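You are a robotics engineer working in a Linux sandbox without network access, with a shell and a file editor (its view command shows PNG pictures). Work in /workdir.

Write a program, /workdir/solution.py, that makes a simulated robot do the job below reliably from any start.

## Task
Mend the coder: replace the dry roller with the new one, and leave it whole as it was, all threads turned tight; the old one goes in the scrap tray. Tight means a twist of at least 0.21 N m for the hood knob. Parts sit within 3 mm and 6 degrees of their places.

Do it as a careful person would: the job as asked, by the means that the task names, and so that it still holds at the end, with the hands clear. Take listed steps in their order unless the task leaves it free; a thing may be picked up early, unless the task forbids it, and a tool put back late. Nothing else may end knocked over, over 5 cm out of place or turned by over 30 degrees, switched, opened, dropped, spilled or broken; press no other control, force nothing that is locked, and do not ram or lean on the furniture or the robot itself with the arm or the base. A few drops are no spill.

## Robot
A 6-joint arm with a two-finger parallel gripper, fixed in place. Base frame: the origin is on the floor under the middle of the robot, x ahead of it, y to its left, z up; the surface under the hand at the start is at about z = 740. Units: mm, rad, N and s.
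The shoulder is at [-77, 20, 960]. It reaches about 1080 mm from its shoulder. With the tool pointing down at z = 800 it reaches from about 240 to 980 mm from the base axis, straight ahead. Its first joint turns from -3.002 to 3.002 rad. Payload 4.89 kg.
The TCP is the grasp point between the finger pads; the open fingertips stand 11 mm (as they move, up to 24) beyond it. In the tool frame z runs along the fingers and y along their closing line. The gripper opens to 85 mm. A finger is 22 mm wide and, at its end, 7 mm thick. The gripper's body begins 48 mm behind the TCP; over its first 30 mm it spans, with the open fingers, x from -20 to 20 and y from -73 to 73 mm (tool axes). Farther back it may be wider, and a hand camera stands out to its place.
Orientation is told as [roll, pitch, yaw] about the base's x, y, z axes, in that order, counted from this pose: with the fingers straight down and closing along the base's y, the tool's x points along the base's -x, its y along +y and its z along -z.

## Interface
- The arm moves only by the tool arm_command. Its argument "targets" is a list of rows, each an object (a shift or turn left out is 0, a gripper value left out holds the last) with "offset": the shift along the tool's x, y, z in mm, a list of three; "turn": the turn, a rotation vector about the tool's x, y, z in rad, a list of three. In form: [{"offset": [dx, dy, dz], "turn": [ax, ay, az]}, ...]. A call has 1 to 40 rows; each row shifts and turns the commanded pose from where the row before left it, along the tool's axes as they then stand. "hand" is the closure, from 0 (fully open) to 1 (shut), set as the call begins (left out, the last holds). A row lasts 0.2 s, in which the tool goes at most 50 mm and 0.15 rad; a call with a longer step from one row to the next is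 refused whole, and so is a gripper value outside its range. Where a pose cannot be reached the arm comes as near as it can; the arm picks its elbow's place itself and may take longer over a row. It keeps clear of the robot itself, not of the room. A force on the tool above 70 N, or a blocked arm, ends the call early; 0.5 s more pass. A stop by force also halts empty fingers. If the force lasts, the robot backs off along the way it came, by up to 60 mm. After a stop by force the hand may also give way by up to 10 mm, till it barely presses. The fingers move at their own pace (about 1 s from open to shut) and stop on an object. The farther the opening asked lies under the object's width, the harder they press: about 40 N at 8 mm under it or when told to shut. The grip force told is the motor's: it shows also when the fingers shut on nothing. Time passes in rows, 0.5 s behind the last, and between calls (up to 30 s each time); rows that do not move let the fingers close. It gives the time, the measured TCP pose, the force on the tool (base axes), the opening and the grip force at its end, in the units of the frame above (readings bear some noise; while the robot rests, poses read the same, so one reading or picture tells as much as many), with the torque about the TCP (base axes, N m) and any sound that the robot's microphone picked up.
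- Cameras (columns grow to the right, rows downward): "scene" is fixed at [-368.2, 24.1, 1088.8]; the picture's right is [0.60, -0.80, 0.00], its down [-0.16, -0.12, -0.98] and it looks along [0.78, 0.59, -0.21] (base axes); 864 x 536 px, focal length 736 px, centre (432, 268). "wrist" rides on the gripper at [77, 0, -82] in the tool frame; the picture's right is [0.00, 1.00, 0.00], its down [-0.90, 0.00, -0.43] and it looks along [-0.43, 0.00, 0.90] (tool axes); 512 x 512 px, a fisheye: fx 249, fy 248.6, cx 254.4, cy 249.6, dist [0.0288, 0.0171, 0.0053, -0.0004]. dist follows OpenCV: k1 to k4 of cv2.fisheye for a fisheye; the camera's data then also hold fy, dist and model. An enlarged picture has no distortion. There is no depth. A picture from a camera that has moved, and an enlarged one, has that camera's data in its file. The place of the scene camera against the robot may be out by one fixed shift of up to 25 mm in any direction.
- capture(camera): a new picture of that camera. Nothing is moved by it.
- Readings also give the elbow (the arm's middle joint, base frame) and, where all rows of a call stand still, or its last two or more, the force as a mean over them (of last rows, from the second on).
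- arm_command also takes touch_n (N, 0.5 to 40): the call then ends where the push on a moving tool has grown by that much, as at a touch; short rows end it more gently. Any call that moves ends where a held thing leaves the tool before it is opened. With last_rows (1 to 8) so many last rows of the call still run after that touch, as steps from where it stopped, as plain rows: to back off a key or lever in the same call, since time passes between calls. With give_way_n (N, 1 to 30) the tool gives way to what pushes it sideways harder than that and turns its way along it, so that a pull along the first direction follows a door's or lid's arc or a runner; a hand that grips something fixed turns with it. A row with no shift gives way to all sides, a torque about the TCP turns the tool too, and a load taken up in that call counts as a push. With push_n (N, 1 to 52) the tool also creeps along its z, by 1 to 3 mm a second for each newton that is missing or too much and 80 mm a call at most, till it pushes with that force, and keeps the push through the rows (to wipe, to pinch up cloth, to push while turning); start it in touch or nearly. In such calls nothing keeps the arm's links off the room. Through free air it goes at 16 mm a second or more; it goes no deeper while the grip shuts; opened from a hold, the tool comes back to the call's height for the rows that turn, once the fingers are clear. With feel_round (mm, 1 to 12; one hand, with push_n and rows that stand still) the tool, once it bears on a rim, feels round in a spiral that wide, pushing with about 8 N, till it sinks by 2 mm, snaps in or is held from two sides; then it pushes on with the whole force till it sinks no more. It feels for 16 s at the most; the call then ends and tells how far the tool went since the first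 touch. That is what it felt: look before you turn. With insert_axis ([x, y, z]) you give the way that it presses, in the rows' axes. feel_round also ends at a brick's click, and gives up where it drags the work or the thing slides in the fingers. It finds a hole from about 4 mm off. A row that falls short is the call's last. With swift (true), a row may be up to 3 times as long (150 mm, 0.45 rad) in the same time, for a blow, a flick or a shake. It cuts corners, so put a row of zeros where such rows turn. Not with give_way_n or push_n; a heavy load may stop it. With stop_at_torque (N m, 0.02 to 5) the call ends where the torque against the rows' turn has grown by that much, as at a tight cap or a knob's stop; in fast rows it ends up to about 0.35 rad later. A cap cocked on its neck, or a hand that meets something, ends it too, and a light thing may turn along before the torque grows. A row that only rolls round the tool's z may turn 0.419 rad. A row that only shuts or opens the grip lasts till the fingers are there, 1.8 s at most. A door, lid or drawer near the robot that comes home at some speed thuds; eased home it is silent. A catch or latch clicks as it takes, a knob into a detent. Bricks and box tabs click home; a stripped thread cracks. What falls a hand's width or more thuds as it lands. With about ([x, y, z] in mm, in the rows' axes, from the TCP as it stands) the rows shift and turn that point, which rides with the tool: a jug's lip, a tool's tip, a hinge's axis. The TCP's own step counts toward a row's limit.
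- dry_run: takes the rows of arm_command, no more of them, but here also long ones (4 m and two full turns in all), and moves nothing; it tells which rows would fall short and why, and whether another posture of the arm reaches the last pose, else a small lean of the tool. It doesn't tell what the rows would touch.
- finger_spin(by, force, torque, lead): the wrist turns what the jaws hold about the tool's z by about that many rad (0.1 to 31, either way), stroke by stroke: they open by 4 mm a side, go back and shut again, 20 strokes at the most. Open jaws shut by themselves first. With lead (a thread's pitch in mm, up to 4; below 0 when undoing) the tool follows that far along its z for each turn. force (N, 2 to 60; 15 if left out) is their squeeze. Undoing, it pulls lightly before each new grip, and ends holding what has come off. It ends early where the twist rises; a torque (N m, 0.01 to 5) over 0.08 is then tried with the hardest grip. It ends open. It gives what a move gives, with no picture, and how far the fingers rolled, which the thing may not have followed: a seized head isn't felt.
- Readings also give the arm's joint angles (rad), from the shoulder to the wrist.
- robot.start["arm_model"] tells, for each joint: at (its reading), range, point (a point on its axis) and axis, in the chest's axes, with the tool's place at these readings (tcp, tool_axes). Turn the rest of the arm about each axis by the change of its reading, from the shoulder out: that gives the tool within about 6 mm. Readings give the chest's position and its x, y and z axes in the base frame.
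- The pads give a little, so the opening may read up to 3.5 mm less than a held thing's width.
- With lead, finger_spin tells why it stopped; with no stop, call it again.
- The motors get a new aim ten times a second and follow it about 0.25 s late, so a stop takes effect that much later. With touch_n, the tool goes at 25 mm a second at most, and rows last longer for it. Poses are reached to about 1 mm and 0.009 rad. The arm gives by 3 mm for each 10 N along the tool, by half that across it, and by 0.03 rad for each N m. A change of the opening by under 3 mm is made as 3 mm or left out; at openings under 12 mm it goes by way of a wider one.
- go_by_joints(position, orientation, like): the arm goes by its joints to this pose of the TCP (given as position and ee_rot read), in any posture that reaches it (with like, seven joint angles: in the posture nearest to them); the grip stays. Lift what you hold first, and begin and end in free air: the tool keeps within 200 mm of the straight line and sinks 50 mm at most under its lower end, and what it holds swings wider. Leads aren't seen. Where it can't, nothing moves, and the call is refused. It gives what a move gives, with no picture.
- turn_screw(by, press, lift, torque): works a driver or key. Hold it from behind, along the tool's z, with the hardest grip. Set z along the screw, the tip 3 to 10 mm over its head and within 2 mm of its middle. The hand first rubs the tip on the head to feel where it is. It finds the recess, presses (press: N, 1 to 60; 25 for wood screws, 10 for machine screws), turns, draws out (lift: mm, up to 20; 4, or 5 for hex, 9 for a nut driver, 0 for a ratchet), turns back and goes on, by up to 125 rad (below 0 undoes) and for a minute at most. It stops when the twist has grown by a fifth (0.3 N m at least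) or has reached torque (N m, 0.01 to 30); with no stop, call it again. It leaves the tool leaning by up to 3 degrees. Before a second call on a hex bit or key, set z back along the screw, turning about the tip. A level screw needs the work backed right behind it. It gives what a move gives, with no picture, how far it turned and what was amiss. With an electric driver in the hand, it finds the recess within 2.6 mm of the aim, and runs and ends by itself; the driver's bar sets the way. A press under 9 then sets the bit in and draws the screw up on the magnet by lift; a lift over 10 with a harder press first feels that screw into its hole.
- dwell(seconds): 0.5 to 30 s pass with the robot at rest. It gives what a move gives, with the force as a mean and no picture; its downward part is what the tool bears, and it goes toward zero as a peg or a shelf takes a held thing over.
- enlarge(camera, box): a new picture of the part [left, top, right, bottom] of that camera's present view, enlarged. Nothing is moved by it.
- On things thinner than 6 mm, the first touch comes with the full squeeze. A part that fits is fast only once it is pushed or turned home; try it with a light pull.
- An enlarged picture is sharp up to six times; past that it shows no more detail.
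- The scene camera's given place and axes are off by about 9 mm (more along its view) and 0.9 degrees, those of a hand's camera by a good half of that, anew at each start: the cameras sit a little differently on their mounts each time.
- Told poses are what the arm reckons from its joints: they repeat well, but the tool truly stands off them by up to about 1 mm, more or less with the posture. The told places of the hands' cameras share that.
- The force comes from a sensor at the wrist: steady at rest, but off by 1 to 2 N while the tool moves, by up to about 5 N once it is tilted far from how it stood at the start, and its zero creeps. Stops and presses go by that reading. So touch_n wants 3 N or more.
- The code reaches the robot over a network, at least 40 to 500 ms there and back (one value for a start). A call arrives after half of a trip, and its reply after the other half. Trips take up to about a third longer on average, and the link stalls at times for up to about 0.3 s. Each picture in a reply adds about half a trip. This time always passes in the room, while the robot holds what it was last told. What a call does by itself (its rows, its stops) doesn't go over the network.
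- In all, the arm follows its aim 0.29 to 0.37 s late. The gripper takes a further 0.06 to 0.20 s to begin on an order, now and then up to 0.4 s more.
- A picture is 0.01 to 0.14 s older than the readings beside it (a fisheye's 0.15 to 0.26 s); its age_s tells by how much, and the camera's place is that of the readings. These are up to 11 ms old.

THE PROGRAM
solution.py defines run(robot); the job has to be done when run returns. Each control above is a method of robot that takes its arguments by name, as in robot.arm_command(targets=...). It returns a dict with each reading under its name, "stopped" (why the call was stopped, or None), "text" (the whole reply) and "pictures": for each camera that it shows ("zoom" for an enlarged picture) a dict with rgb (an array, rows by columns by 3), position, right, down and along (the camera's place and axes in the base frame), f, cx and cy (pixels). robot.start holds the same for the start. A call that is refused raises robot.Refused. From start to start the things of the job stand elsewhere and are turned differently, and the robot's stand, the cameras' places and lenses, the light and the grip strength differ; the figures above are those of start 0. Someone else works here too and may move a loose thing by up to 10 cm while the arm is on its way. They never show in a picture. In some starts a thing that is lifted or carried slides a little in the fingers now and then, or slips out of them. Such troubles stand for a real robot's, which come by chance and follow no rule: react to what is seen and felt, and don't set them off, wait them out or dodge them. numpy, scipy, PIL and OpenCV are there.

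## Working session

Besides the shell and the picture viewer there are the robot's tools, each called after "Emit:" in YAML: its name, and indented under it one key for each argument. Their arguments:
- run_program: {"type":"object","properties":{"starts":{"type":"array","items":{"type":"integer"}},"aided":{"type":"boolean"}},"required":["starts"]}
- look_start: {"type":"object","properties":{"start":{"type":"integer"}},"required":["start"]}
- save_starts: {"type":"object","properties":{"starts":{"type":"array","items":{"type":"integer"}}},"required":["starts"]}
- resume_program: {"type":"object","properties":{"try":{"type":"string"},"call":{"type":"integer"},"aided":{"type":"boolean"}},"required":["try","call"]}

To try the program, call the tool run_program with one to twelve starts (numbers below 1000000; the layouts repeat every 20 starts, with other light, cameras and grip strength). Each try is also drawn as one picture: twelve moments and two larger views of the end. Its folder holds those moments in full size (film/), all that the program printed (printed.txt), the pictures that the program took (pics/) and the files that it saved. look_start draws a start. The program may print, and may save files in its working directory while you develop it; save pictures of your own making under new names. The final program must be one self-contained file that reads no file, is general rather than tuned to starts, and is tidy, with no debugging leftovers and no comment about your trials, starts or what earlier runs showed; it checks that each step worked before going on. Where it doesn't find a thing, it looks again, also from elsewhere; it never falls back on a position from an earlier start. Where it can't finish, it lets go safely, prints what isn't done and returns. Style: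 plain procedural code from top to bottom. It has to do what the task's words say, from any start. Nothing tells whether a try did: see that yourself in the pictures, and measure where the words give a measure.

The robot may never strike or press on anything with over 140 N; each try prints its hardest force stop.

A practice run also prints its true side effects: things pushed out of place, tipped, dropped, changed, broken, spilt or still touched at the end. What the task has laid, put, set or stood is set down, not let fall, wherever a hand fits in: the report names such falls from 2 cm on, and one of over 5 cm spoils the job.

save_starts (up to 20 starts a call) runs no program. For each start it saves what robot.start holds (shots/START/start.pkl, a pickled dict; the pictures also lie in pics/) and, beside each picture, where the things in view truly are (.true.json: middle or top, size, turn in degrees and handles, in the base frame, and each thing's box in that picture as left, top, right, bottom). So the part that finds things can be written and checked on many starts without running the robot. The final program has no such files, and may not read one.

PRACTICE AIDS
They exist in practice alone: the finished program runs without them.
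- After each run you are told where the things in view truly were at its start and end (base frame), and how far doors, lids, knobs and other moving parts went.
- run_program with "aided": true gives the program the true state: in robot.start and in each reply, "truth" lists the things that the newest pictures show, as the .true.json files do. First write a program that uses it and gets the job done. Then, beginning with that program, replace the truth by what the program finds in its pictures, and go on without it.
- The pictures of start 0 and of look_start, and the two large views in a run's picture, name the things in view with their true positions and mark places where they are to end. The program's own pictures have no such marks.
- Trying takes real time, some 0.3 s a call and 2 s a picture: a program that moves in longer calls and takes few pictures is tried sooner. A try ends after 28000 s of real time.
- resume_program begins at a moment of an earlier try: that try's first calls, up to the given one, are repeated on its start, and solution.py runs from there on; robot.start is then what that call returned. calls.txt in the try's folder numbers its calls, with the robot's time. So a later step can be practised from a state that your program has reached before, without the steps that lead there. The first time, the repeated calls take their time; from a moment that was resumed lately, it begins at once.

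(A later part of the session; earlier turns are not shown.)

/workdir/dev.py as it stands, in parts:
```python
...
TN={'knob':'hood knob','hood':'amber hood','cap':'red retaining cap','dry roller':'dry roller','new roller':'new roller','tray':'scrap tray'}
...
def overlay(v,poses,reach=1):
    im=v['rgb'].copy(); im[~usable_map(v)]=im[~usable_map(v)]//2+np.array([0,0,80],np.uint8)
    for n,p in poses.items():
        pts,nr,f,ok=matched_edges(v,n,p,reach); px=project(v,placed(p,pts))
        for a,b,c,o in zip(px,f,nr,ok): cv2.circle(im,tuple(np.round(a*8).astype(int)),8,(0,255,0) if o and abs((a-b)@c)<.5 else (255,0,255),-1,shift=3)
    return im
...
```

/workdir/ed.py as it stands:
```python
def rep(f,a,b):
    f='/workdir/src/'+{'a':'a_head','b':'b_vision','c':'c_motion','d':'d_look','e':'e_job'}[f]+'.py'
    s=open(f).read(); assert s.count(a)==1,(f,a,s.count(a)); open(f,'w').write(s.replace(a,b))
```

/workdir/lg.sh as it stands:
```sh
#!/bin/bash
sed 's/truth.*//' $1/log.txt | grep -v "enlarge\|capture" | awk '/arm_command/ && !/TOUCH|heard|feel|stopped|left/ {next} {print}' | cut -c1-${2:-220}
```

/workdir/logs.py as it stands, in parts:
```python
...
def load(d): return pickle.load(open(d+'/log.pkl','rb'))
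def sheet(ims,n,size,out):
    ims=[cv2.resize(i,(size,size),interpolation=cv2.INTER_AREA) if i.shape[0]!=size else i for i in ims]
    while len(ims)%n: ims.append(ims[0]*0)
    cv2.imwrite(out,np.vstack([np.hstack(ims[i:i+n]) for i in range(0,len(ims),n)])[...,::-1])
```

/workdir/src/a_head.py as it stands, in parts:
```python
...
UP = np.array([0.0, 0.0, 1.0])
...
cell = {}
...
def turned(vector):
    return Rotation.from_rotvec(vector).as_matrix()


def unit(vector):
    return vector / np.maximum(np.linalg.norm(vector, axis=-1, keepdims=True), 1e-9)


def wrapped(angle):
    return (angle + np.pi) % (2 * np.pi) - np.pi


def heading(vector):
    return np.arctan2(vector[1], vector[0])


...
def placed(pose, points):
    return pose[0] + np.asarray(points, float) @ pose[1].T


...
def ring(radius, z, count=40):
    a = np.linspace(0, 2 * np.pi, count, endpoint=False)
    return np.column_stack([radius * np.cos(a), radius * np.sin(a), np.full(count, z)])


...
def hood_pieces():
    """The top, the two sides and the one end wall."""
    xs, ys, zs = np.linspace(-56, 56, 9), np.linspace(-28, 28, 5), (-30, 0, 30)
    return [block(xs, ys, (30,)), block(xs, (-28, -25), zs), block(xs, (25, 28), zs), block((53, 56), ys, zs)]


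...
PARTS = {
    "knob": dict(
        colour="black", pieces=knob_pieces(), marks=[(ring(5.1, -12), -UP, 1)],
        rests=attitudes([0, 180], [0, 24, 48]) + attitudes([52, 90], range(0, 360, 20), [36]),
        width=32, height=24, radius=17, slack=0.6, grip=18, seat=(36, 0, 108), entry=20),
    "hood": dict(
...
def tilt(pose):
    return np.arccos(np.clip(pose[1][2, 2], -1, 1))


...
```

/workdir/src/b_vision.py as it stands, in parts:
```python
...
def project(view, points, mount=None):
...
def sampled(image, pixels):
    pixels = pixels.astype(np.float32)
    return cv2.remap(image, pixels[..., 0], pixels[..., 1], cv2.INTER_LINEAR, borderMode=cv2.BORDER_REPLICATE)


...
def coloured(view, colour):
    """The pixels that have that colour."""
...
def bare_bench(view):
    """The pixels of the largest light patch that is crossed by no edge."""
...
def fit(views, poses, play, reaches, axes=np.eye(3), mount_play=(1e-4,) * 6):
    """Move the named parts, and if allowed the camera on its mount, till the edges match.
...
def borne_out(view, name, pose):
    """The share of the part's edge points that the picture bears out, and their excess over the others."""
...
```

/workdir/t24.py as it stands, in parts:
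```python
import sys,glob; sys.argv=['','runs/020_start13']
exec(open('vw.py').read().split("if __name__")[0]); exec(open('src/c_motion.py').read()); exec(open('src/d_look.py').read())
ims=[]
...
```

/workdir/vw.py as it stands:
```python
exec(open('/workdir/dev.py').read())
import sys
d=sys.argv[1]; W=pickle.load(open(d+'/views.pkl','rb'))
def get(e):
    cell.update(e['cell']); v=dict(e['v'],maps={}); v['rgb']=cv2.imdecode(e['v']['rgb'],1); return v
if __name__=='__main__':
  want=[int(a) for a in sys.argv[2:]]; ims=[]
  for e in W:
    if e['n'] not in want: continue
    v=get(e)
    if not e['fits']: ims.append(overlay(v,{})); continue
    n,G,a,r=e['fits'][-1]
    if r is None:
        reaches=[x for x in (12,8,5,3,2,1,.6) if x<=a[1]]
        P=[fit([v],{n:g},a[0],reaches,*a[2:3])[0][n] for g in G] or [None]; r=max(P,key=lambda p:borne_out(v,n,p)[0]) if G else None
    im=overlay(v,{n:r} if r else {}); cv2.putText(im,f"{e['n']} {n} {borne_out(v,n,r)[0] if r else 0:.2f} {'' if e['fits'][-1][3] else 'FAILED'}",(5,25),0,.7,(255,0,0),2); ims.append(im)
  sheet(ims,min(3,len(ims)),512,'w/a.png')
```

```bash
cd /workdir && f(){ sed -E "s/truth.*('amber hoo', [^)]*).*/\1/; s/truth.*//" $1/log.txt | awk '/^put_on hood/{p=1} /^put_on knob/{p=0} p' | grep -v "dry_run" | awk '/arm_command/ && !/TOUCH|heard|feel|stopped|left/ {next} {print}' | cut -c1-${2:-175}; }; f runs/024_start37 | sed -n 14,64p;  echo; f runs/024_start36 | awk '/^seat hood/{n++} n>=2' | head -30
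```

```text
   fit 357 hood 1 from [127.8 698.8 770.3][-10.7  -0.7  -0. ] -> [127.8 698.9 770.3][-10.1  -0.7  -0. ] 0.81 0.1s
seat hood
      362 capture  'amber hoo', [128.0, 699.0, 918.0], -10.0, 0
   fit 362 hood 1 from [127.4 698.5 918.2][-10.   -0.7  -0.1] -> [127.  698.6 919.2][-10.3  -0.7  -0.1] 0.89 0.1s
   hold True [ 0.1  0.1 11.1] lean 0.0
   seating_pose -> [[334.24 770.03 816.6 ],[-0.02,0.00]]
      365 capture  'amber hoo', [335.0, 771.0, 884.0], 0.0, 0
   fit 365 hood 1 from [334.5 770.9 885.6][-0.4 -0.6 -0.3] -> None  0.2s
   fit 365 hood 13 from [334.5 770.9 885.6][-0.4 -0.6 -0.3] -> [335.4 770.7 887.6][ 173.4    2.8 -173.8] 0.85 0.9s
   hold True [-0.8 -0.1  9.1] lean 2.8
   seating_pose -> [[333.83 770.24 814.61],[-0.02,0.05]]
      367 capture  'amber hoo', [334.0, 771.0, 883.0], 0.0, 3
   fit 367 hood 1 from [334.5 770.8 886. ][-0.5  0.1  0. ] -> [334.7 770.4 885.5][-0.7  0.4 -0. ] 0.82 0.1s
   hold True [-1.  -0.5  9.5] lean 2.5
   seating_pose -> [[333.53 770.64 815.07],[-0.02,0.04]]
      369 arm_command {'touch_n': 5} t 584.1 [333.6, 770.3, 832.5] [0.005, 0.045, -0.016] F [0.6, 0.7, -1.2] T [-0.11, 0.1, 0.01] w 56.4 j7 1.068 ['stopped in row 8: TOUCH']
      370 arm_command {'push_n': 12, 'feel_round': 5} t 587.4 [333.1, 770.1, 818.2] [0.0, 0.0, -0.01] F [0.58, 0.2, 3.74] T [-0.08, 0.15, -0.04] w 56.1 j7 1.075 ['the tool wen
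      373 capture  'amber hoo', [334.0, 771.0, 882.0], 0.0, 2
   fit 373 hood 1 from [334.2 770.5 885.1][-0.7  0.   0. ] -> [334.3 770.8 885. ][-1.2  0.2 -0. ] 0.79 0.2s
   hold True [-1.1 -0.2  9.7] lean 2.3
   seating_pose -> [[333.4  770.38 815.22],[-0.01,0.04]]
      375 arm_command {'touch_n': 5} t 596.6 [333.6, 770.3, 832.8] [0.0, 0.044, -0.009] F [0.2, 0.0, -1.5] T [-0.05, 0.13, 0.0] w 56.1 j7 1.061 ['stopped in row 8: TOUCH']
      376 arm_command {'push_n': 12, 'feel_round': 5} t 600.4 [333.2, 770.0, 818.1] [0.0, 0.005, -0.007] F [-0.05, -0.22, 4.29] T [-0.04, 0.07, 0.03] w 56.1 j7 1.072 ['the too
      379 capture  'amber hoo', [334.0, 771.0, 882.0], 0.0, 2
   fit 379 hood 1 from [334.3 770.2 885.1][-0.7  0.2 -0. ] -> [333.6 770.4 885.1][-0.7 -0.3 -0. ] 0.79 0.2s
   hold True [-0.4 -0.   9.7] lean 2.8
   seating_pose -> [[334.18 770.18 815.19],[-0.01,0.05]]
      381 arm_command {'touch_n': 5} t 609.7 [333.6, 770.3, 832.1] [0.0, 0.045, -0.009] F [-1.8, 0.5, -1.5] T [-0.17, 0.07, -0.01] w 56.1 j7 1.061 ['stopped in row 8: TOUCH']
      382 arm_command {'push_n': 12, 'feel_round': 5} t 612.9 [333.4, 770.3, 818.1] [0.0, 0.005, -0.006] F [-1.05, 0.18, 3.8] T [-0.1, 0.16, 0.01] w 56.1 j7 1.07 ['the tool we
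!! seat the hood does not go onto its seat
!! put_on the hood does not go onto its seat
park
      386 capture  'amber hoo', [334.0, 771.0, 916.0], 0.0, 0
   fit 386 hood 1 from [334.  770.8 918.4][179.7   2.5 179.7] -> [334.6 770.9 918.2][179.8   2.3 179.8] 0.85 0.1s
   hold True [-1.1  0.1  9.9] lean 2.6
lower_onto [115.9  633.   739.52] 0 -0.01
      389 capture  'amber hoo', [115.0, 633.0, 917.0], 0.0, 2
   fit 389 hood 1 from [115.4 633.  918.9][-0.5  0.  -0. ] -> [115.1 633.1 918.5][-0.2  0.4  0. ] 0.88 0.2s
   hold True [-0.7  0.2 10.4] lean 2.1
      391 capture  'amber hoo', [115.0, 633.0, 793.0], 0.0, 2
   fit 391 hood 1 from [115.7 633.4 795. ][-0.2  0.4  0. ] -> [115.  633.3 794.7][-0.6  1.1  0.3] 0.88 0.1s
   hold True [-0.1  0.1 10.7] lean 1.5
      392 arm_command {'touch_n': 4} t 629.4 [116.2, 632.8, 783.5] [0.0, 0.03, -0.005] F [0.4, 1.3, 0.3] T [-0.18, -0.08, 0.03] w 56.1 j7 1.264 ['stopped in row 4: TOUCH']
      393 capture  'amber hoo', [116.0, 633.0, 771.0], 0.0, 1
   fit 393 hood 1 from [116.  632.9 772.8][-0.1  0.2  0. ] -> [116.2 632.7 772.6][-0.5  0.7 -0. ] 0.88 0.1s
   hold True [-0.4 -0.1 10.9] lean 0.0
put_on hood
locate hood
      399 enlarge [169, 125, 345, 301] 'amber hoo', [116.0, 633.0, 770.0], 0.0, 0
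   fit 399 hood 1 from [116.2 632.7 769.5][-0.5  0.  -0. ] -> [115.4 633.9 769.6][-0.8  0.  -0. ] 0.88 0.2s
take hood [115.4 633.9 769.6][-0.8  0.  -0. ]

seat hood
      308 capture  'amber hoo', [455.0, -348.0, 917.0], -76.0, 180
   fit 308 hood 1 from [ 454.7 -347.9  918.9][104.3   0.6   0.2] -> [ 454.2 -347.7  918.7][104.5   0.6   0.2] 0.84 0.1s
   hold True [ 0.2 -0.2 11.4] lean 0.0
   seating_pose -> [[ 619.35 -483.63  817.56],[1.57,0.00]]
      311 capture  'amber hoo', [620.0, -483.0, 881.0], 90.0, 178
   fit 311 hood 1 from [ 619.9 -483.5  886.4][-89.7   0.1   0.2] -> [ 619.2 -482.5  883.1][101.4   1.2 168.6] 0.84 0.0s
   hold True [-0.7  0.4 14.7] lean 0.0
   seating_pose -> [[ 620.03 -484.56  820.79],[1.57,0.00]]
      313 capture  'amber hoo', [620.0, -484.0, 884.0], 90.0, 178
   fit 313 hood 1 from [ 620.1 -483.5  885.6][101.3   1.2 168.7] -> [ 620.1 -484.   885.9][100.7   1.2 169.4] 0.85 0.1s
   hold True [-0.3  0.4 14.4] lean 0.0
   seating_pose -> [[ 620.02 -484.14  820.55],[1.57,0.00]]
      315 arm_command {'touch_n': 5} t 693.6 [619.8, -484.5, 892.0] [0.005, 0.0, 1.567] F [-0.2, -0.5, 1.1] T [0.01, -0.04, 0.05] w 56.0 j7 -2.463 ['stopped in row 2: TOUCH']
      316 arm_command {'push_n': 12, 'feel_round': 5} t 711.1 [614.6, -482.6, 891.3] [-0.002, 0.012, 1.574] F [-0.5, -0.05, 7.1] T [-0.34, -0.09, 0.02] w 56.0 j7 -2.471 ['the 
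      319 capture  'amber hoo', [620.0, -483.0, 882.0], 90.0, 178
   fit 319 hood 1 from [ 619.4 -483.   884.2][-90.1  -0.7  -0.1] -> [ 619.3 -482.7  883.9][  82.4    0.8 -172.4] 0.84 0.1s
   hold True [-0.6  0.5 14.7] lean 0.0
   seating_pose -> [[ 620.05 -484.43  820.85],[1.57,0.00]]
      321 capture  'amber hoo', [620.0, -484.0, 883.0], 90.0, 178
   fit 321 hood 1 from [ 619.2 -483.6  884.9][  81.9    0.8 -171.9] -> [ 619.1 -483.8  885.2][  82.2    0.9 -172.1] 0.83 0.1s
   hold True [-0.4  0.6 14.4] lean 0.0
   seating_pose -> [[ 620.16 -484.24  820.55],[1.57,0.00]]
      323 arm_command {'touch_n': 5} t 719.5 [620.8, -485.1, 892.2] [0.002, -0.007, 1.565] F [-0.8, 0.5, 1.2] T [-0.05, -0.08, 0.03] w 56.0 j7 -2.461 ['stopped in row 2: TOUCH
      324 arm_command {'push_n': 12, 'feel_round': 5} t 737.0 [615.3, -482.2, 891.3] [-0.002, 0.011, 1.571] F [-0.4, 0.05, 7.15] T [-0.22, -0.06, 0.01] w 56.0 j7 -2.468 ['the 
      327 capture  'amber hoo', [620.0, -483.0, 882.0], 90.0, 178
   fit 327 hood 1 from [ 619.4 -483.   884.1][  82.3    0.9 -171.9] -> [ 619.4 -483.   884. ][  84.3    1.1 -173.9] 0.84 0.0s
   hold True [-0.4  0.6 14.5] lean -1.5
   seating_pose -> [[ 620.21 -484.67  820.62],[1.57,-0.03]]
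      329 capture  'amber hoo', [621.0, -484.0, 883.0], 89.0, 179
```

```bash
cd /workdir && ./lg.sh runs/024_start38 150 | awk '/DROPPED/{p=1} p' | head -40; grep -n "capture" runs/024_start38/log.txt | sed -n 18,30p | cut -c1-120
```

```text
!! DROPPED hood [620.0, -334.1, 930.5]
!! take the hood slipped out of the fingers
!! take_off the hood slipped out of the fingers
take_off hood
locate hood
   fit 70 hood 1 from [ 620.4 -334.5  918.6][-90.    0.    0.1] -> None  0.0s
   fit 70 hood 1 from [ 620.4 -334.5  918.6][-90.    0.    0.1] -> None  0.0s
   fit 70 hood 1 from [ 620.4 -334.5  918.6][-90.    0.    0.1] -> None  0.0s
   patches -> [[636.0, -316.0, 782.0], [786.0, -151.0, 782.0], [828.0, -428.0, 782.0], [828.0, -415.0, 782.0], [885.0, -236.0, 782.0]]
   fit 72 hood 16 from [ 636.7 -334.5  767.9][180.  90.  90.] -> None  0.4s
   fit 73 hood 16 from [ 876.7 -417.6  767.9][-170.   90.   90.] -> None  0.3s
   fit 74 hood 16 from [ 833.8 -432.8  795.9][10. 90.  0.] -> None  0.5s
   fit 75 hood 16 from [ 788.9 -137.7  769.9][50.  0.  0.] -> None  0.8s
   fit 76 hood 16 from [ 942.1 -219.6  769.9][ 30. 180.   0.] -> None  1.2s
   fit 72 hood 40 from [ 622.1 -332.5  805.9][-90. 180.   0.] -> [ 619.8 -334.2  807.1][-47.9 179.8  41.8] 1.00 2.0s
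take hood [ 619.8 -334.2  807.1][-47.9 179.8  41.8]
   choose_grip -> [-1.57,-0.55,0.00]
   fit 81 hood 1 from [ 619.8 -334.2  807.1][-47.9 179.8  41.8] -> None  0.1s
   fit 81 hood 1 from [ 619.8 -334.2  807.1][-47.9 179.8  41.8] -> None  0.1s
   fit 81 hood 1 from [ 619.8 -334.2  807.1][-47.9 179.8  41.8] -> [ 620.2 -333.8  807.1][-50.9 179.8  38.8] 0.60 0.1s
   fit 83 hood 1 from [ 619.8 -334.2  807.1][-47.9 179.8  41.8] -> None  0.1s
   fit 83 hood 1 from [ 619.8 -334.2  807.1][-47.9 179.8  41.8] -> None  0.0s
   fit 83 hood 1 from [ 619.8 -334.2  807.1][-47.9 179.8  41.8] -> [ 620.  -333.6  807.1][-52.3 179.8  37.8] 0.59 0.0s
   fit 85 hood 1 from [ 619.8 -334.2  807.1][-47.9 179.8  41.8] -> None  0.1s
   fit 85 hood 1 from [ 619.8 -334.2  807.1][-47.9 179.8  41.8] -> None  0.1s
   fit 85 hood 1 from [ 619.8 -334.2  807.1][-47.9 179.8  41.8] -> [ 620.6 -333.4  807.1][-50.9 179.8  38.4] 0.62 0.1s
park
   fit 90 hood 1 from [ 619.9 -334.5  924.2][-44.1 179.8  45.7] -> None  0.1s
   fit 90 hood 13 from [ 619.9 -334.5  924.2][-44.1 179.8  45.7] -> [ 620.6 -333.7  923.6][-104.7  179.4  -15.4] 0.68 0.5s
   hold True [ 0.6  1.  22.5] lean 149.4
!! park there is no room on the bench for the hood
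!! take_off there is no room on the bench for the hood
park
   fit 94 hood 1 from [ 619.8 -332.5  920.6][180.  149.4 179.6] -> None  0.1s
   fit 94 hood 13 from [ 619.8 -332.5  920.6][180.  149.4 179.6] -> [ 625.7 -332.8  931.1][-179.3  149.   179.6] 0.69 0.6s
   hold True [-5.3  0.7 12. ] lean 149.1
!! park there is no room on the bench for the hood
park
   fit 98 hood 1 from [ 625.7 -332.9  924.9][180.  149.1 179. ] -> None  0.1s
   fit 98 hood 13 from [ 625.7 -332.9  924.9][180.  149.1 179. ] -> [ 625.8 -332.2  925.1][-179.8  148.7  179. ] 0.72 0.5s
163:      101 capture  truth [('new rolle', [453.0, -479.0, 756.0], 54.0, 0), ('amber hoo', [620.0, -334.0, 914.0], 0.0,
164:      102 capture  truth [('new rolle', [453.0, -479.0, 756.0], 54.0, 0), ('amber hoo', [620.0, -334.0, 914.0], 0.0,
171:      105 capture  truth [('new rolle', [453.0, -479.0, 756.0], 54.0, 0), ('amber hoo', [621.0, -334.0, 913.0], 0.0,
172:      106 capture  truth [('new rolle', [453.0, -479.0, 756.0], 54.0, 0), ('amber hoo', [621.0, -334.0, 913.0], 0.0,
179:      109 capture  truth [('new rolle', [453.0, -479.0, 756.0], 54.0, 0), ('amber hoo', [619.0, -334.0, 913.0], 0.0,
180:      110 capture  truth [('new rolle', [453.0, -479.0, 756.0], 54.0, 0), ('amber hoo', [619.0, -334.0, 913.0], 0.0,
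187:      113 capture  truth [('new rolle', [453.0, -479.0, 756.0], 54.0, 0), ('amber hoo', [619.0, -334.0, 912.0], 0.0,
188:      114 capture  truth [('new rolle', [453.0, -479.0, 756.0], 54.0, 0), ('amber hoo', [619.0, -334.0, 912.0], 0.0,
195:      117 capture  truth [('new rolle', [453.0, -479.0, 756.0], 54.0, 0), ('amber hoo', [619.0, -334.0, 912.0], 0.0,
196:      118 capture  truth [('new rolle', [453.0, -479.0, 756.0], 54.0, 0), ('amber hoo', [620.0, -334.0, 913.0], 0.0,
203:      121 capture  truth [('new rolle', [453.0, -479.0, 756.0], 54.0, 0), ('amber hoo', [619.0, -334.0, 913.0], 0.0,
204:      122 capture  truth [('new rolle', [453.0, -479.0, 756.0], 54.0, 0), ('amber hoo', [619.0, -334.0, 913.0], 0.0,
211:      125 capture  truth [('new rolle', [453.0, -479.0, 756.0], 54.0, 0), ('amber hoo', [619.0, -334.0, 913.0], 0.0,
```

```bash
cd /workdir && grep -n "capture\|^take hood\|^park" runs/024_start38/log.txt | sed 's/truth.*//' | sed -n 8,22p | tr '\n' ' '; cat > t25.py <<'E'
import sys,glob; A=sys.argv[1:]; sys.argv=['','runs/020_start13']
exec(open('vw.py').read().split("if __name__")[0]); exec(open('src/c_motion.py').read()); exec(open('src/d_look.py').read())
ims=[]
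for a in A:
    d,k=a.split(':'); e=[e for e in pickle.load(open('runs/'+d+'/views.pkl','rb')) if e['n']==int(k)][0]; v=get(e)
    if e['fits']:
        n,G,_,r=e['fits'][-1]; im=overlay(v,{n:r} if r else {})
    else:
        im=v['rgb'].copy(); b=bare_bench(v); im[b]=im[b]//2+np.array([0,100,0],np.uint8)
    cv2.putText(im,a,(5,25),0,.7,(255,0,0),2); ims.append(im)
sheet(ims,min(len(ims),3),480,'w/a.png')
E
python t25.py 024_start38:77 024_start38:93 024_start38:72 024_start37:365 024_start37:367 024_start37:362
```

```text
86:      61 capture   99:      70 capture   103:      71 capture   109:      74 capture   116:take hood [ 619.8 -334.2  807.1][-47.9 179.8  41.8] 117:      77 capture   126:      83 capture   131:      85 capture   138:park 139:      90 capture   145:park 147:      93 capture   148:      94 capture   153:park 155:      97 capture   
```

View /workdir/w/a.png

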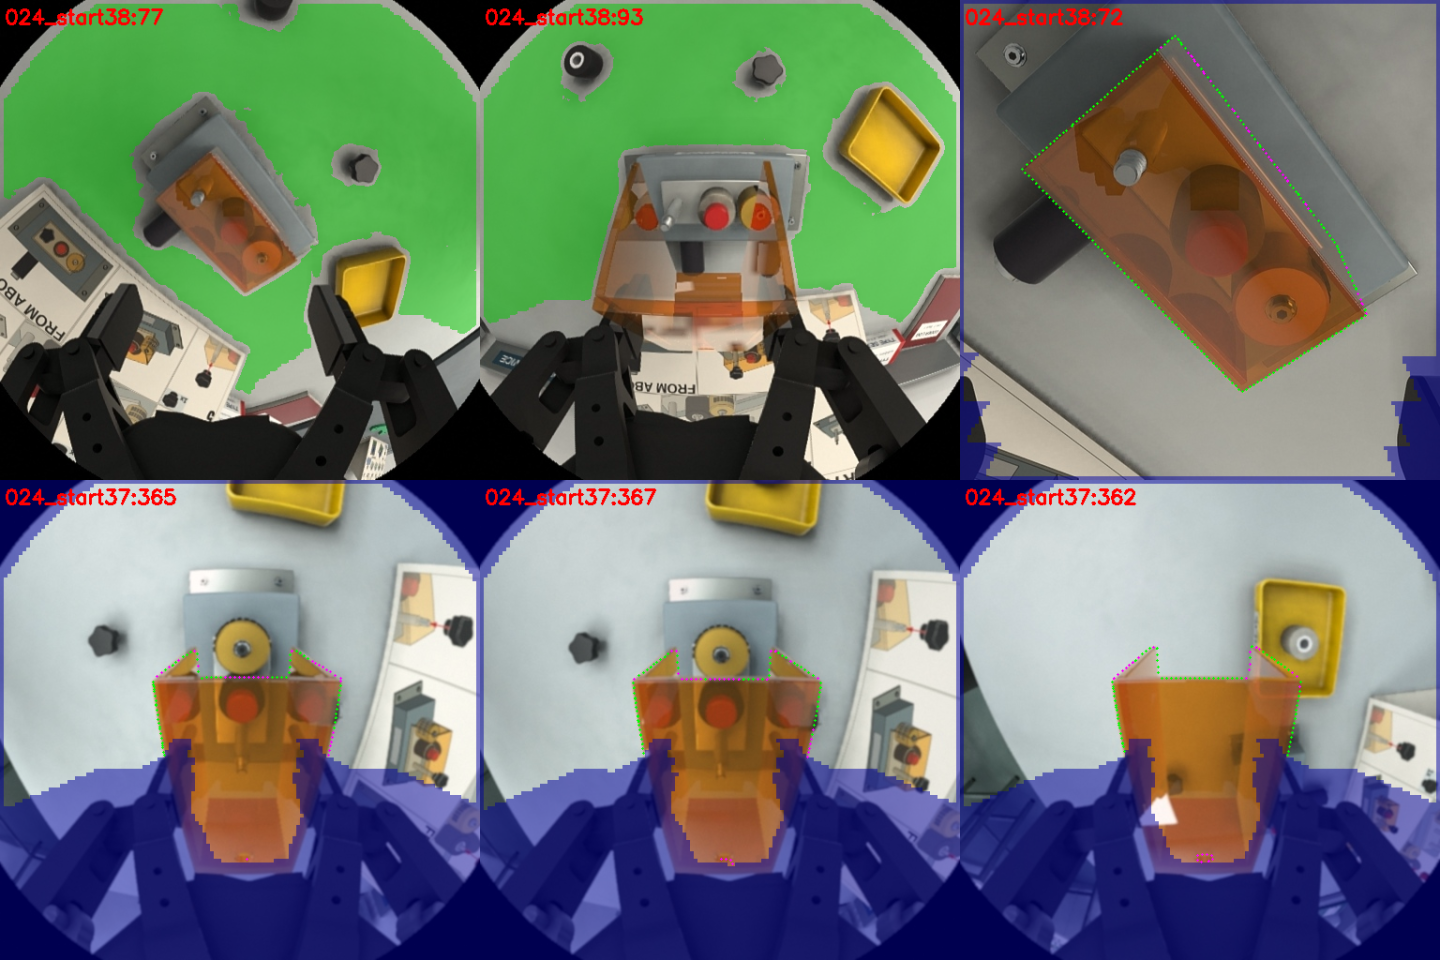

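```bash
cd /workdir && cat > t26.py <<'E'
import sys,glob; sys.argv=['','runs/020_start13']
exec(open('vw.py').read().split("if __name__")[0]); exec(open('src/c_motion.py').read()); exec(open('src/d_look.py').read())
C=[]
for d in sorted(glob.glob('runs/02[34]_*')):
    for e in pickle.load(open(d+'/views.pkl','rb')):
        if e['cell']['held']=='hood' and e['fits']:
            t=[t for t in e['truth'] if t['name']==TN['hood'] and 'centre' in t]
            if not t or t[0]['tilt']>1 or abs(e['v']['tool'][1][2,2])<.9997: continue
            C.append((d,e,t[0]))
print(len(C))
V_=[get(e) for d,e,t in C]
for play in ((3,1,4,.002,.02,.2),(3,1,4,.002,.003,.2),(1,.5,1,.002,.003,.01),(3,1,4,.002,.001,.005)):
    E=[]
    for (d,e,t),v in zip(C,V_):
        cell.update(e['cell']); tool=v['tool'][1]
        g=(np.array(t['centre'])+tool@[1,0,1],turned(UP*np.radians(t['yaw'])))
        p=fit([v],{'hood':g},play,(5,3,2,1,.6),tool)[0]['hood']
        err=(p[0]-t['centre'])@tool; E.append([*err,np.degrees(tilt(p)),np.degrees(wrapped(heading(p[1][:,0])-np.radians(t['yaw']))),borne_out(v,'hood',p)[0]])
    E=np.array(E); print(play,'\n mean',E.mean(0),'sd',E.std(0),'\n min',E.min(0),'max',E.max(0), 'share pct',np.percentile(E[:,-1],[5,20,50]))
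E
python t26.py
```

```text
64
(3, 1, 4, 0.002, 0.02, 0.2) 
 mean [ 0.39  0.02 -1.01  0.53 -0.14  0.83] sd [0.56 0.52 0.51 0.37 0.48 0.09] 
 min [-0.93 -1.24 -2.26  0.01 -1.07  0.66] max [2.05 1.17 0.72 1.36 0.92 0.96] share pct [0.68 0.75 0.82]
(3, 1, 4, 0.002, 0.003, 0.2) 
 mean [ 0.58 -0.01 -0.65  0.01 -0.18  0.79] sd [0.71 0.49 0.63 0.01 0.46 0.1 ] 
 min [-0.92 -1.34 -1.81  0.   -1.12  0.55] max [2.18 1.08 2.36 0.04 1.   0.96] share pct [0.65 0.7  0.77]
(1, 0.5, 1, 0.002, 0.003, 0.01) 
 mean [ 0.58  0.01 -0.28  0.03 -0.07  0.77] sd [0.64 0.27 0.58 0.02 0.23 0.12] 
 min [-0.61 -0.76 -1.33  0.   -0.65  0.53] max [2.12 0.46 1.14 0.08 0.61 0.96] share pct [0.58 0.66 0.77]
(3, 1, 4, 0.002, 0.001, 0.005) 
 mean [ 0.59  0.1  -0.66  0.   -0.02  0.79] sd [0.73 0.48 0.56 0.   0.07 0.1 ] 
 min [-0.79 -1.01 -1.82  0.   -0.2   0.54] max [2.17 1.33 1.33 0.01 0.22 0.96] share pct [0.64 0.69 0.77]
```

```bash
cd /workdir && cat > e10.py <<'E'
from ed import rep
rep('b','''    pixels = project(view, placed(pose, points))
    per_mm = view["f"] / np.linalg.norm(pose[0] - view["position"])
    span = int(np.clip(reach * per_mm, 2, 60)) + 2
''','''    pixels = project(view, placed(pose, points))
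    per_mm = view["f"] / np.linalg.norm(placed(pose, points) - view["position"], axis=1, keepdims=True)
    span = int(np.clip(reach * per_mm.mean(), 2, 60)) + 2
''')
E
python e10.py; python t26.py
```

```text
64
(3, 1, 4, 0.002, 0.02, 0.2) 
 mean [ 0.34  0.03 -0.99  0.51 -0.13  0.88] sd [0.52 0.48 0.52 0.35 0.46 0.08] 
 min [-0.87 -1.07 -2.28  0.03 -1.06  0.72] max [1.49 1.2  0.73 1.28 0.98 1.  ] share pct [0.76 0.79 0.88]
(3, 1, 4, 0.002, 0.003, 0.2) 
 mean [ 0.38  0.02 -0.65  0.01 -0.15  0.83] sd [0.68 0.47 0.61 0.01 0.45 0.09] 
 min [-0.97 -1.   -1.84  0.   -0.95  0.63] max [2.17 1.27 2.2  0.04 1.04 0.99] share pct [0.71 0.76 0.82]
(1, 0.5, 1, 0.002, 0.003, 0.01) 
 mean [ 0.53 -0.   -0.23  0.03 -0.04  0.82] sd [0.56 0.26 0.53 0.01 0.23 0.12] 
 min [-0.61 -0.72 -1.27  0.   -0.64  0.55] max [1.62 0.41 1.13 0.06 0.61 0.99] share pct [0.58 0.73 0.81]
(3, 1, 4, 0.002, 0.001, 0.005) 
 mean [ 0.35  0.11 -0.66  0.   -0.02  0.83] sd [0.66 0.48 0.56 0.   0.07 0.09] 
 min [-0.79 -1.01 -1.84  0.   -0.17  0.63] max [2.18 1.32 1.31 0.01 0.19 0.98] share pct [0.72 0.75 0.82]
```

```bash
cd /workdir && cat > t27.py <<'E'
import sys,glob; sys.argv=['','runs/020_start13']
exec(open('vw.py').read().split("if __name__")[0]); exec(open('src/c_motion.py').read()); exec(open('src/d_look.py').read())
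M={};ims=[]
for d in sorted(glob.glob('runs/02[2-9]_*')):
    for e in pickle.load(open(d+'/views.pkl','rb')):
        if not e['fits'] or e['fits'][-1][0]!='hood' or not e['cell'].get('coder') or e['cell']['held']: continue
        t=[t for t in e['truth'] or [] if t['name']==TN['hood'] and 'centre' in t]
        if not t or 3<t[0]['tilt']<177: continue
        t=t[0]; c=np.array(t['centre']); dist=np.linalg.norm(e['v']['position']-c)
        if dist<190: continue
        v=get(e)
        if np.abs(project(v,c)-256).max()>130: continue
        r=c,turned(UP*np.radians(t['yaw']))@turned([np.radians(t['tilt']),0,0])
        P=[fit([v],{'hood':(r[0],r[1]@turned(x))},(4,4,.2,.002,.002,.15),(5,3,2,1,.6))[0]['hood'] for x in np.pi*np.eye(4)[[3,0,1,2],:3]]
        B=[borne_out(v,'hood',p) for p in P]; s=np.array([b[1] for b in B]); m=s[0]-s[1:]
        k=('seat' if c[2]>800 else 'bench')+str(round(t['tilt']/180)); M.setdefault(k,[]).append([*np.clip(m,-999,999),B[0][0]*100])
        if m.min()<5: print(d[5:],e['n'],k,int(dist),s,round(B[0][0],2)); ims.append(overlay(v,{'hood':P[0]}))
for k,m in M.items(): print(k,len(m),np.percentile(m,[0,10,50],axis=0).round().tolist())
if ims: sheet(ims[:8],4,380,'w/a.png')
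E
python t27.py | tail -22; cat > e11.py <<'E'
from ed import rep
rep('b','''    hits = seen & (miss < np.maximum(PARTS[name]["slack"], np.linalg.norm(normals, axis=1)))
''','''    pixel_size = np.linalg.norm(normals, axis=1, keepdims=True)
    hits = seen & (miss < np.maximum(PARTS[name]["slack"], pixel_size[:, 0]))
    if name == "hood":      # it is clear, so that its inner edges show as well
        beyond = found + unit(normals) * (2 + 1.5 / pixel_size)
        hits &= sampled(coloured(view, "amber").astype(np.uint8), beyond[None])[0] == 0
''')
rep('a','marks=[(ring(4.2, 30) + [36, 0, 0], UP, -1)],','\n        marks=[(ring(4.2, 30) + [36, 0, 0], UP, -1), (ring(4.2, 27) + [36, 0, 0], -UP, -1)],')
rep('a','pieces=hood_pieces(), \n','pieces=hood_pieces(),\n')
E
python e11.py; echo; python t27.py | tail -22; python t26.py | head -4
```

```text
024_start40 82 bench0 273 [48 10 51  7] 0.89
024_start40 339 seat0 215 [88 25 84 72] 0.8
024_start41 323 seat0 215 [121  31 118 170] 0.86
024_start42 53 seat0 216 [117 124 102 146] 0.83
024_start42 70 seat0 215 [ 15 -41  16   0] 0.71
024_start42 72 seat0 215 [117  19 126  40] 0.83
024_start42 83 seat0 213 [154 211  71 174] 0.87
024_start42 85 seat0 213 [69 83 29 67] 0.87
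024_start42 273 seat0 215 [ 72  33  88 178] 0.77
024_start43 279 seat0 214 [119  52 100 165] 0.85
024_start44 62 seat0 215 [124 141  94 100] 0.84
024_start44 291 bench0 249 [122 176  54 141] 0.84
024_start44 316 seat0 215 [79 41 82 78] 0.79
024_start45 269 seat0 215 [114   4 108 194] 0.83
024_start46 241 seat0 215 [63  3 60 80] 0.79
024_start46 243 seat0 215 [ 61   3  75 113] 0.75
024_start46 249 seat0 190 [-27  52 -48  28] 0.63
024_start46 341 seat0 215 [114 -10 101 170] 0.83
024_start48 272 seat0 215 [92 30 87 90] 0.8
seat0 77 [[-79.0, -19.0, -106.0, 63.0], [-5.0, 4.0, -36.0, 77.0], [57.0, 86.0, 30.0, 87.0]]
bench0 53 [[-54.0, -7.0, -31.0, 76.0], [21.0, 22.0, 31.0, 85.0], [88.0, 121.0, 56.0, 97.0]]
bench1 15 [[-19.0, -8.0, -30.0, 69.0], [13.0, -7.0, 11.0, 76.0], [82.0, 47.0, 82.0, 92.0]]

023_start34 227 bench1 190 [125 -61 145  14] 0.88
024_start36 291 bench1 282 [137  40 141  38] 0.97
024_start37 399 bench0 248 [137   2  90 168] 0.86
024_start37 448 bench0 248 [173 182  64 156] 0.92
024_start38 81 seat0 190 [-17  58 -75  76] 0.64
024_start39 72 seat0 209 [96 56 96 90] 0.81
024_start41 246 bench1 190 [164 -34 164  31] 0.97
024_start41 323 seat0 215 [121 -39  95 119] 0.86
024_start42 53 seat0 216 [111  88  78 137] 0.82
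024_start42 83 seat0 213 [148 181  32 171] 0.86
024_start42 85 seat0 213 [69 74 14 64] 0.87
024_start42 273 seat0 215 [ 72 -19  61 151] 0.77
024_start43 279 seat0 214 [119 -12  78 150] 0.85
024_start44 291 bench0 249 [ 83 161  30 141] 0.79
024_start45 269 seat0 215 [114 -56  85 170] 0.83
024_start46 241 seat0 215 [ 63 -37  45  77] 0.79
024_start46 243 seat0 215 [ 61 -63  35 107] 0.75
024_start46 249 seat0 190 [-42  29 -76  25] 0.61
024_start46 341 seat0 215 [114 -72  84 146] 0.83
seat0 77 [[-75.0, 0.0, -93.0, 61.0], [19.0, 26.0, -24.0, 77.0], [86.0, 117.0, 32.0, 87.0]]
bench0 53 [[-78.0, 5.0, -58.0, 72.0], [12.0, 33.0, 5.0, 79.0], [96.0, 139.0, 52.0, 93.0]]
bench1 15 [[-43.0, -20.0, -38.0, 65.0], [29.0, -2.0, 31.0, 77.0], [98.0, 65.0, 133.0, 93.0]]
64
(3, 1, 4, 0.002, 0.02, 0.2) 
 mean [ 0.34  0.03 -0.99  0.51 -0.13  0.87] sd [0.52 0.48 0.52 0.35 0.46 0.08] 
 min [-0.87 -1.07 -2.28  0.03 -1.06  0.72] max [1.49 1.2  0.73 1.28 0.98 1.  ] share pct [0.75 0.78 0.87]
```

```bash
cd /workdir && ls && wc -l src/*.py && cat build.sh && cat src/a_head.py
```

```text
build.sh
dev.py
drop.py
drops.py
e1.py
e10.py
e11.py
e2.py
e3.py
e4.py
e5.py
e6.py
e7.py
e8.py
e9.py
ed.py
exp.py
harness.py
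lg.sh
lib0.py
logs.py
mont.py
old
pics
pk3.py
runs
shots
show.py
solution.py
src
start0
t1.py
t10.py
t11.py
t12.py
t13.py
t14.py
t15.py
t16.py
t17.py
t18.py
t19.py
t2.py
t20.py
t21.py
t22.py
t23.py
t24.py
t25.py
t26.py
t27.py
t3.py
t4.py
t5.py
t6.py
t7.py
t8.py
t9.py
vw.py
w
  203 src/a_head.py
  304 src/b_vision.py
  133 src/c_motion.py
  190 src/d_look.py
  331 src/e_job.py
 1161 total
#!/bin/bash
# build.sh [extra files]: solution.py from the source parts
cd /workdir; cat src/a_head.py src/b_vision.py src/c_motion.py src/d_look.py src/e_job.py "$@" > solution.py; python -c "import ast;ast.parse(open('solution.py').read())"; wc -l solution.py
"""Replace the dry ink roller of the carton coder.

Knob, hood and cap come off and wait on the bench, the dry roller goes into the
scrap tray, the new roller goes on, and the coder is closed and screwed tight.
Every part is found by fitting its shape to pictures of the wrist camera: before
it is gripped, while it is held and after it has been put in place. A step that
goes wrong raises RuntimeError and is begun again with a fresh look.

Units are mm, rad and N. A pose is a pair (middle, rotation matrix). The hand is
aimed by its angles: the yaw, the lean about the fingers' closing line and the
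roll of that line out of the level. The coder's frame has its origin on the bench
under the hood's middle, x toward the knob and y toward the leaflet behind it.
"""
import itertools

import cv2
import numpy as np
from scipy.spatial.transform import Rotation

UP = np.array([0.0, 0.0, 1.0])
FINGERS_DOWN = np.diag([-1.0, 1.0, -1.0])
STILL = {"offset": [0, 0, 0]}

TRAVEL_HEIGHT = 185     # of the TCP over the bench
SURVEY_HEIGHT = 310     # the fingers clear the leaflet
CODER_HEIGHT = 115      # of the bare stud, with some air
GOOD_FIT = 0.65         # share of a part's outline that a picture has to bear out
LEAN_RANGE = (-0.55, 1.0)
THREAD_PITCH = 1.25
THREAD_LENGTH = 7       # from where the knob rests on the stud to where it is tight
TIGHT = 0.35            # N m at the wrist, well over the 0.21 asked for
ATTEMPTS = 10

cell = {}


# ---------------------------------------------------------------- geometry

def turned(vector):
    return Rotation.from_rotvec(vector).as_matrix()


def unit(vector):
    return vector / np.maximum(np.linalg.norm(vector, axis=-1, keepdims=True), 1e-9)


def wrapped(angle):
    return (angle + np.pi) % (2 * np.pi) - np.pi


def heading(vector):
    return np.arctan2(vector[1], vector[0])


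def apart(a, b):
    """The distance between two points as seen from above."""
    return np.hypot(a[0] - b[0], a[1] - b[1])


def at_height(point, height):
    return np.array([point[0], point[1], cell["bench"] + height])


def placed(pose, points):
    return pose[0] + np.asarray(points, float) @ pose[1].T


def local(pose, points):
    return (np.asarray(points, float) - pose[0]) @ pose[1]


def swung(axes, way):
    """The axes turned the shortest way till their z runs along this line."""
    way = unit(way) * np.sign(way @ axes[:, 2])
    return turned(unit(np.cross(axes[:, 2], way)) * np.arccos(min(1, way @ axes[:, 2]))) @ axes


def tool_axes(yaw, lean, roll=0):
    return Rotation.from_euler("ZXY", [yaw, roll, lean]).as_matrix() @ FINGERS_DOWN


def tool_pose(reading):
    return np.array(reading["position"], float), Rotation.from_euler("xyz", reading["ee_rot"]).as_matrix() @ FINGERS_DOWN


def finger_reach(opening):
    """How far the fingertips stand beyond the TCP."""
    return np.sqrt(57 ** 2 - (opening / 2 - 6) ** 2) - 33


# ---------------------------------------------------------------- the parts

def ring(radius, z, count=40):
    a = np.linspace(0, 2 * np.pi, count, endpoint=False)
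    return np.column_stack([radius * np.cos(a), radius * np.sin(a), np.full(count, z)])


def lathe(*profile):
    return np.vstack([ring(radius, z) for radius, z in profile])


def block(xs, ys, zs):
    return np.array(list(itertools.product(xs, ys, zs)), float)


def knob_pieces():
    """The neck, and the five-lobed head as convex wedges."""
    edges = np.radians([-24, -16, -8, 0, 8, 16, 24, 32, 40, 48])
    pieces = [lathe((9, -12), (9, -2.3))]
    for lobe in np.arange(5) * 2 * np.pi / 5:
        for wedge in (edges[:7], edges[6:8], edges[7:9], edges[8:]):
            rim = [[(r - inset) * np.cos(a + lobe), (r - inset) * np.sin(a + lobe), z]
                   for a, r in zip(wedge, 15.5 + 1.6 * np.cos(5 * wedge))
                   for inset, z in ((1.2, -2.3), (0, -1.1), (0, 10.8), (1.2, 12))]
            pieces.append(np.array(rim + [[0, 0, -2.3], [0, 0, 12]]))
    return pieces


def hood_pieces():
    """The top, the two sides and the one end wall."""
    xs, ys, zs = np.linspace(-56, 56, 9), np.linspace(-28, 28, 5), (-30, 0, 30)
    return [block(xs, ys, (30,)), block(xs, (-28, -25), zs), block(xs, (25, 28), zs), block((53, 56), ys, zs)]


def attitudes(tilts, headings, spins=(0,)):
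    """Rotation matrices for all these angles, given in degrees."""
    return list(Rotation.from_euler("ZYZ", list(itertools.product(headings, tilts, spins)), degrees=True).as_matrix())


# pieces: convex solids about the part's middle.
# marks: flat spots as (outline, the way it faces, 1 if deeper in the part's colour or -1 if not of it).
# rests: the ways it can lie on the level. leans: further ways, against other things.
# slack: how far an edge may lie off in a picture.
# grip: how far beyond the TCP its middle is held.
# seat: its middle's place in the coder's frame.
# entry: how far over the seat it is clear of spindle and stud.
ROLLER = dict(
    pieces=[lathe((17, -15), (18, -14), (18, 14), (17, 15))],
    marks=[(ring(9.1, 16), UP, -1), (ring(9.1, -16), -UP, -1)],
    rests=attitudes([0], [0]) + attitudes([90], range(0, 180, 20)),
    width=36, height=32, radius=18, slack=0.6, grip=17, seat=(-6, 0, 58), entry=49)
PARTS = {
    "knob": dict(
        colour="black", pieces=knob_pieces(), marks=[(ring(5.1, -12), -UP, 1)],
        rests=attitudes([0, 180], [0, 24, 48]) + attitudes([52, 90], range(0, 360, 20), [36]),
        width=32, height=24, radius=17, slack=0.6, grip=18, seat=(36, 0, 108), entry=20),
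    "hood": dict(
        colour="amber", pieces=hood_pieces(),
        marks=[(ring(4.2, 30) + [36, 0, 0], UP, -1), (ring(4.2, 27) + [36, 0, 0], -UP, -1)],
        rests=attitudes([0, 180], range(0, 360, 10)) + attitudes([90], range(0, 360, 10), [0, 90, 180, 270]),
        leans=list(Rotation.random(2500, 0).as_matrix()),
        width=56, height=60, radius=63, slack=0.9, grip=12, seat=(0, 0, 66), entry=80),
    "cap": dict(
        colour="red", pieces=[lathe((10.6, -7), (11, -6.6), (11, 5.8), (9.9, 7))],
        marks=[(ring(3.1, -6.4), -UP, -1)],
        rests=attitudes([0, 180], [0]) + attitudes([90], range(0, 360, 20)),
        width=22, height=14, radius=11, slack=0.6, grip=19, seat=(-6, 0, 82), entry=16),
    "dry roller": dict(ROLLER, colour="grey"),
    "new roller": dict(ROLLER, colour="black"),
    "tray": dict(
        colour="yellow", marks=[], rests=attitudes([0], range(0, 180, 10)),
        pieces=[np.vstack([ring(radius, z, 16) + corner for radius, z in ((9.5, 15), (6, -12.5), (1, -15))
                           for corner in block((-55.5, 55.5), (-40.5, 40.5), (0,))])],
        width=100, height=30, radius=80, slack=2.2),
}


# The coder's base, motor, print wheel with the spindle, and stud: (x range, y range, top).
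CODER_BLOCKS = [((-88, 82), (-50, 50), 36), ((10, 42), (50, 105), 34), ((-72, 12), (-22, 22), 89), ((31, 41), (-5, 5), 108)]
HOOD_BLOCK = ((-56, 56), (-28, 28), 96)


def corners_of(name, pose):
    return placed(pose, np.vstack(PARTS[name]["pieces"] + [mark for mark, _, _ in PARTS[name]["marks"]]))


def underside(name, pose):
    return corners_of(name, pose)[:, 2].min()


def breadth(name, pose, way):
    return np.ptp(corners_of(name, pose) @ way)


def tilt(pose):
    return np.arccos(np.clip(pose[1][2, 2], -1, 1))


def seat_pose(name):
    return placed(cell["coder"], PARTS[name]["seat"]), cell["coder"][1]


def coder_gaps(points):
    """How far each point is from the coder, below zero where it lies inside."""
    x, y, z = local(cell["coder"], points).T
    hooded = "hood" in cell["seen"] and on_seat("hood", cell["seen"]["hood"])
    gaps = [np.max([left - x, x - right, front - y, y - back, z - top], axis=0)
            for (left, right), (front, back), top in CODER_BLOCKS + ([HOOD_BLOCK] if hooded else [])]
    return np.min(gaps, axis=0)


def on_seat(name, pose):
    return apart(pose[0], seat_pose(name)[0]) < 4 and pose[0][2] < seat_pose(name)[0][2] + 12 and tilt(pose) < 0.2
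```

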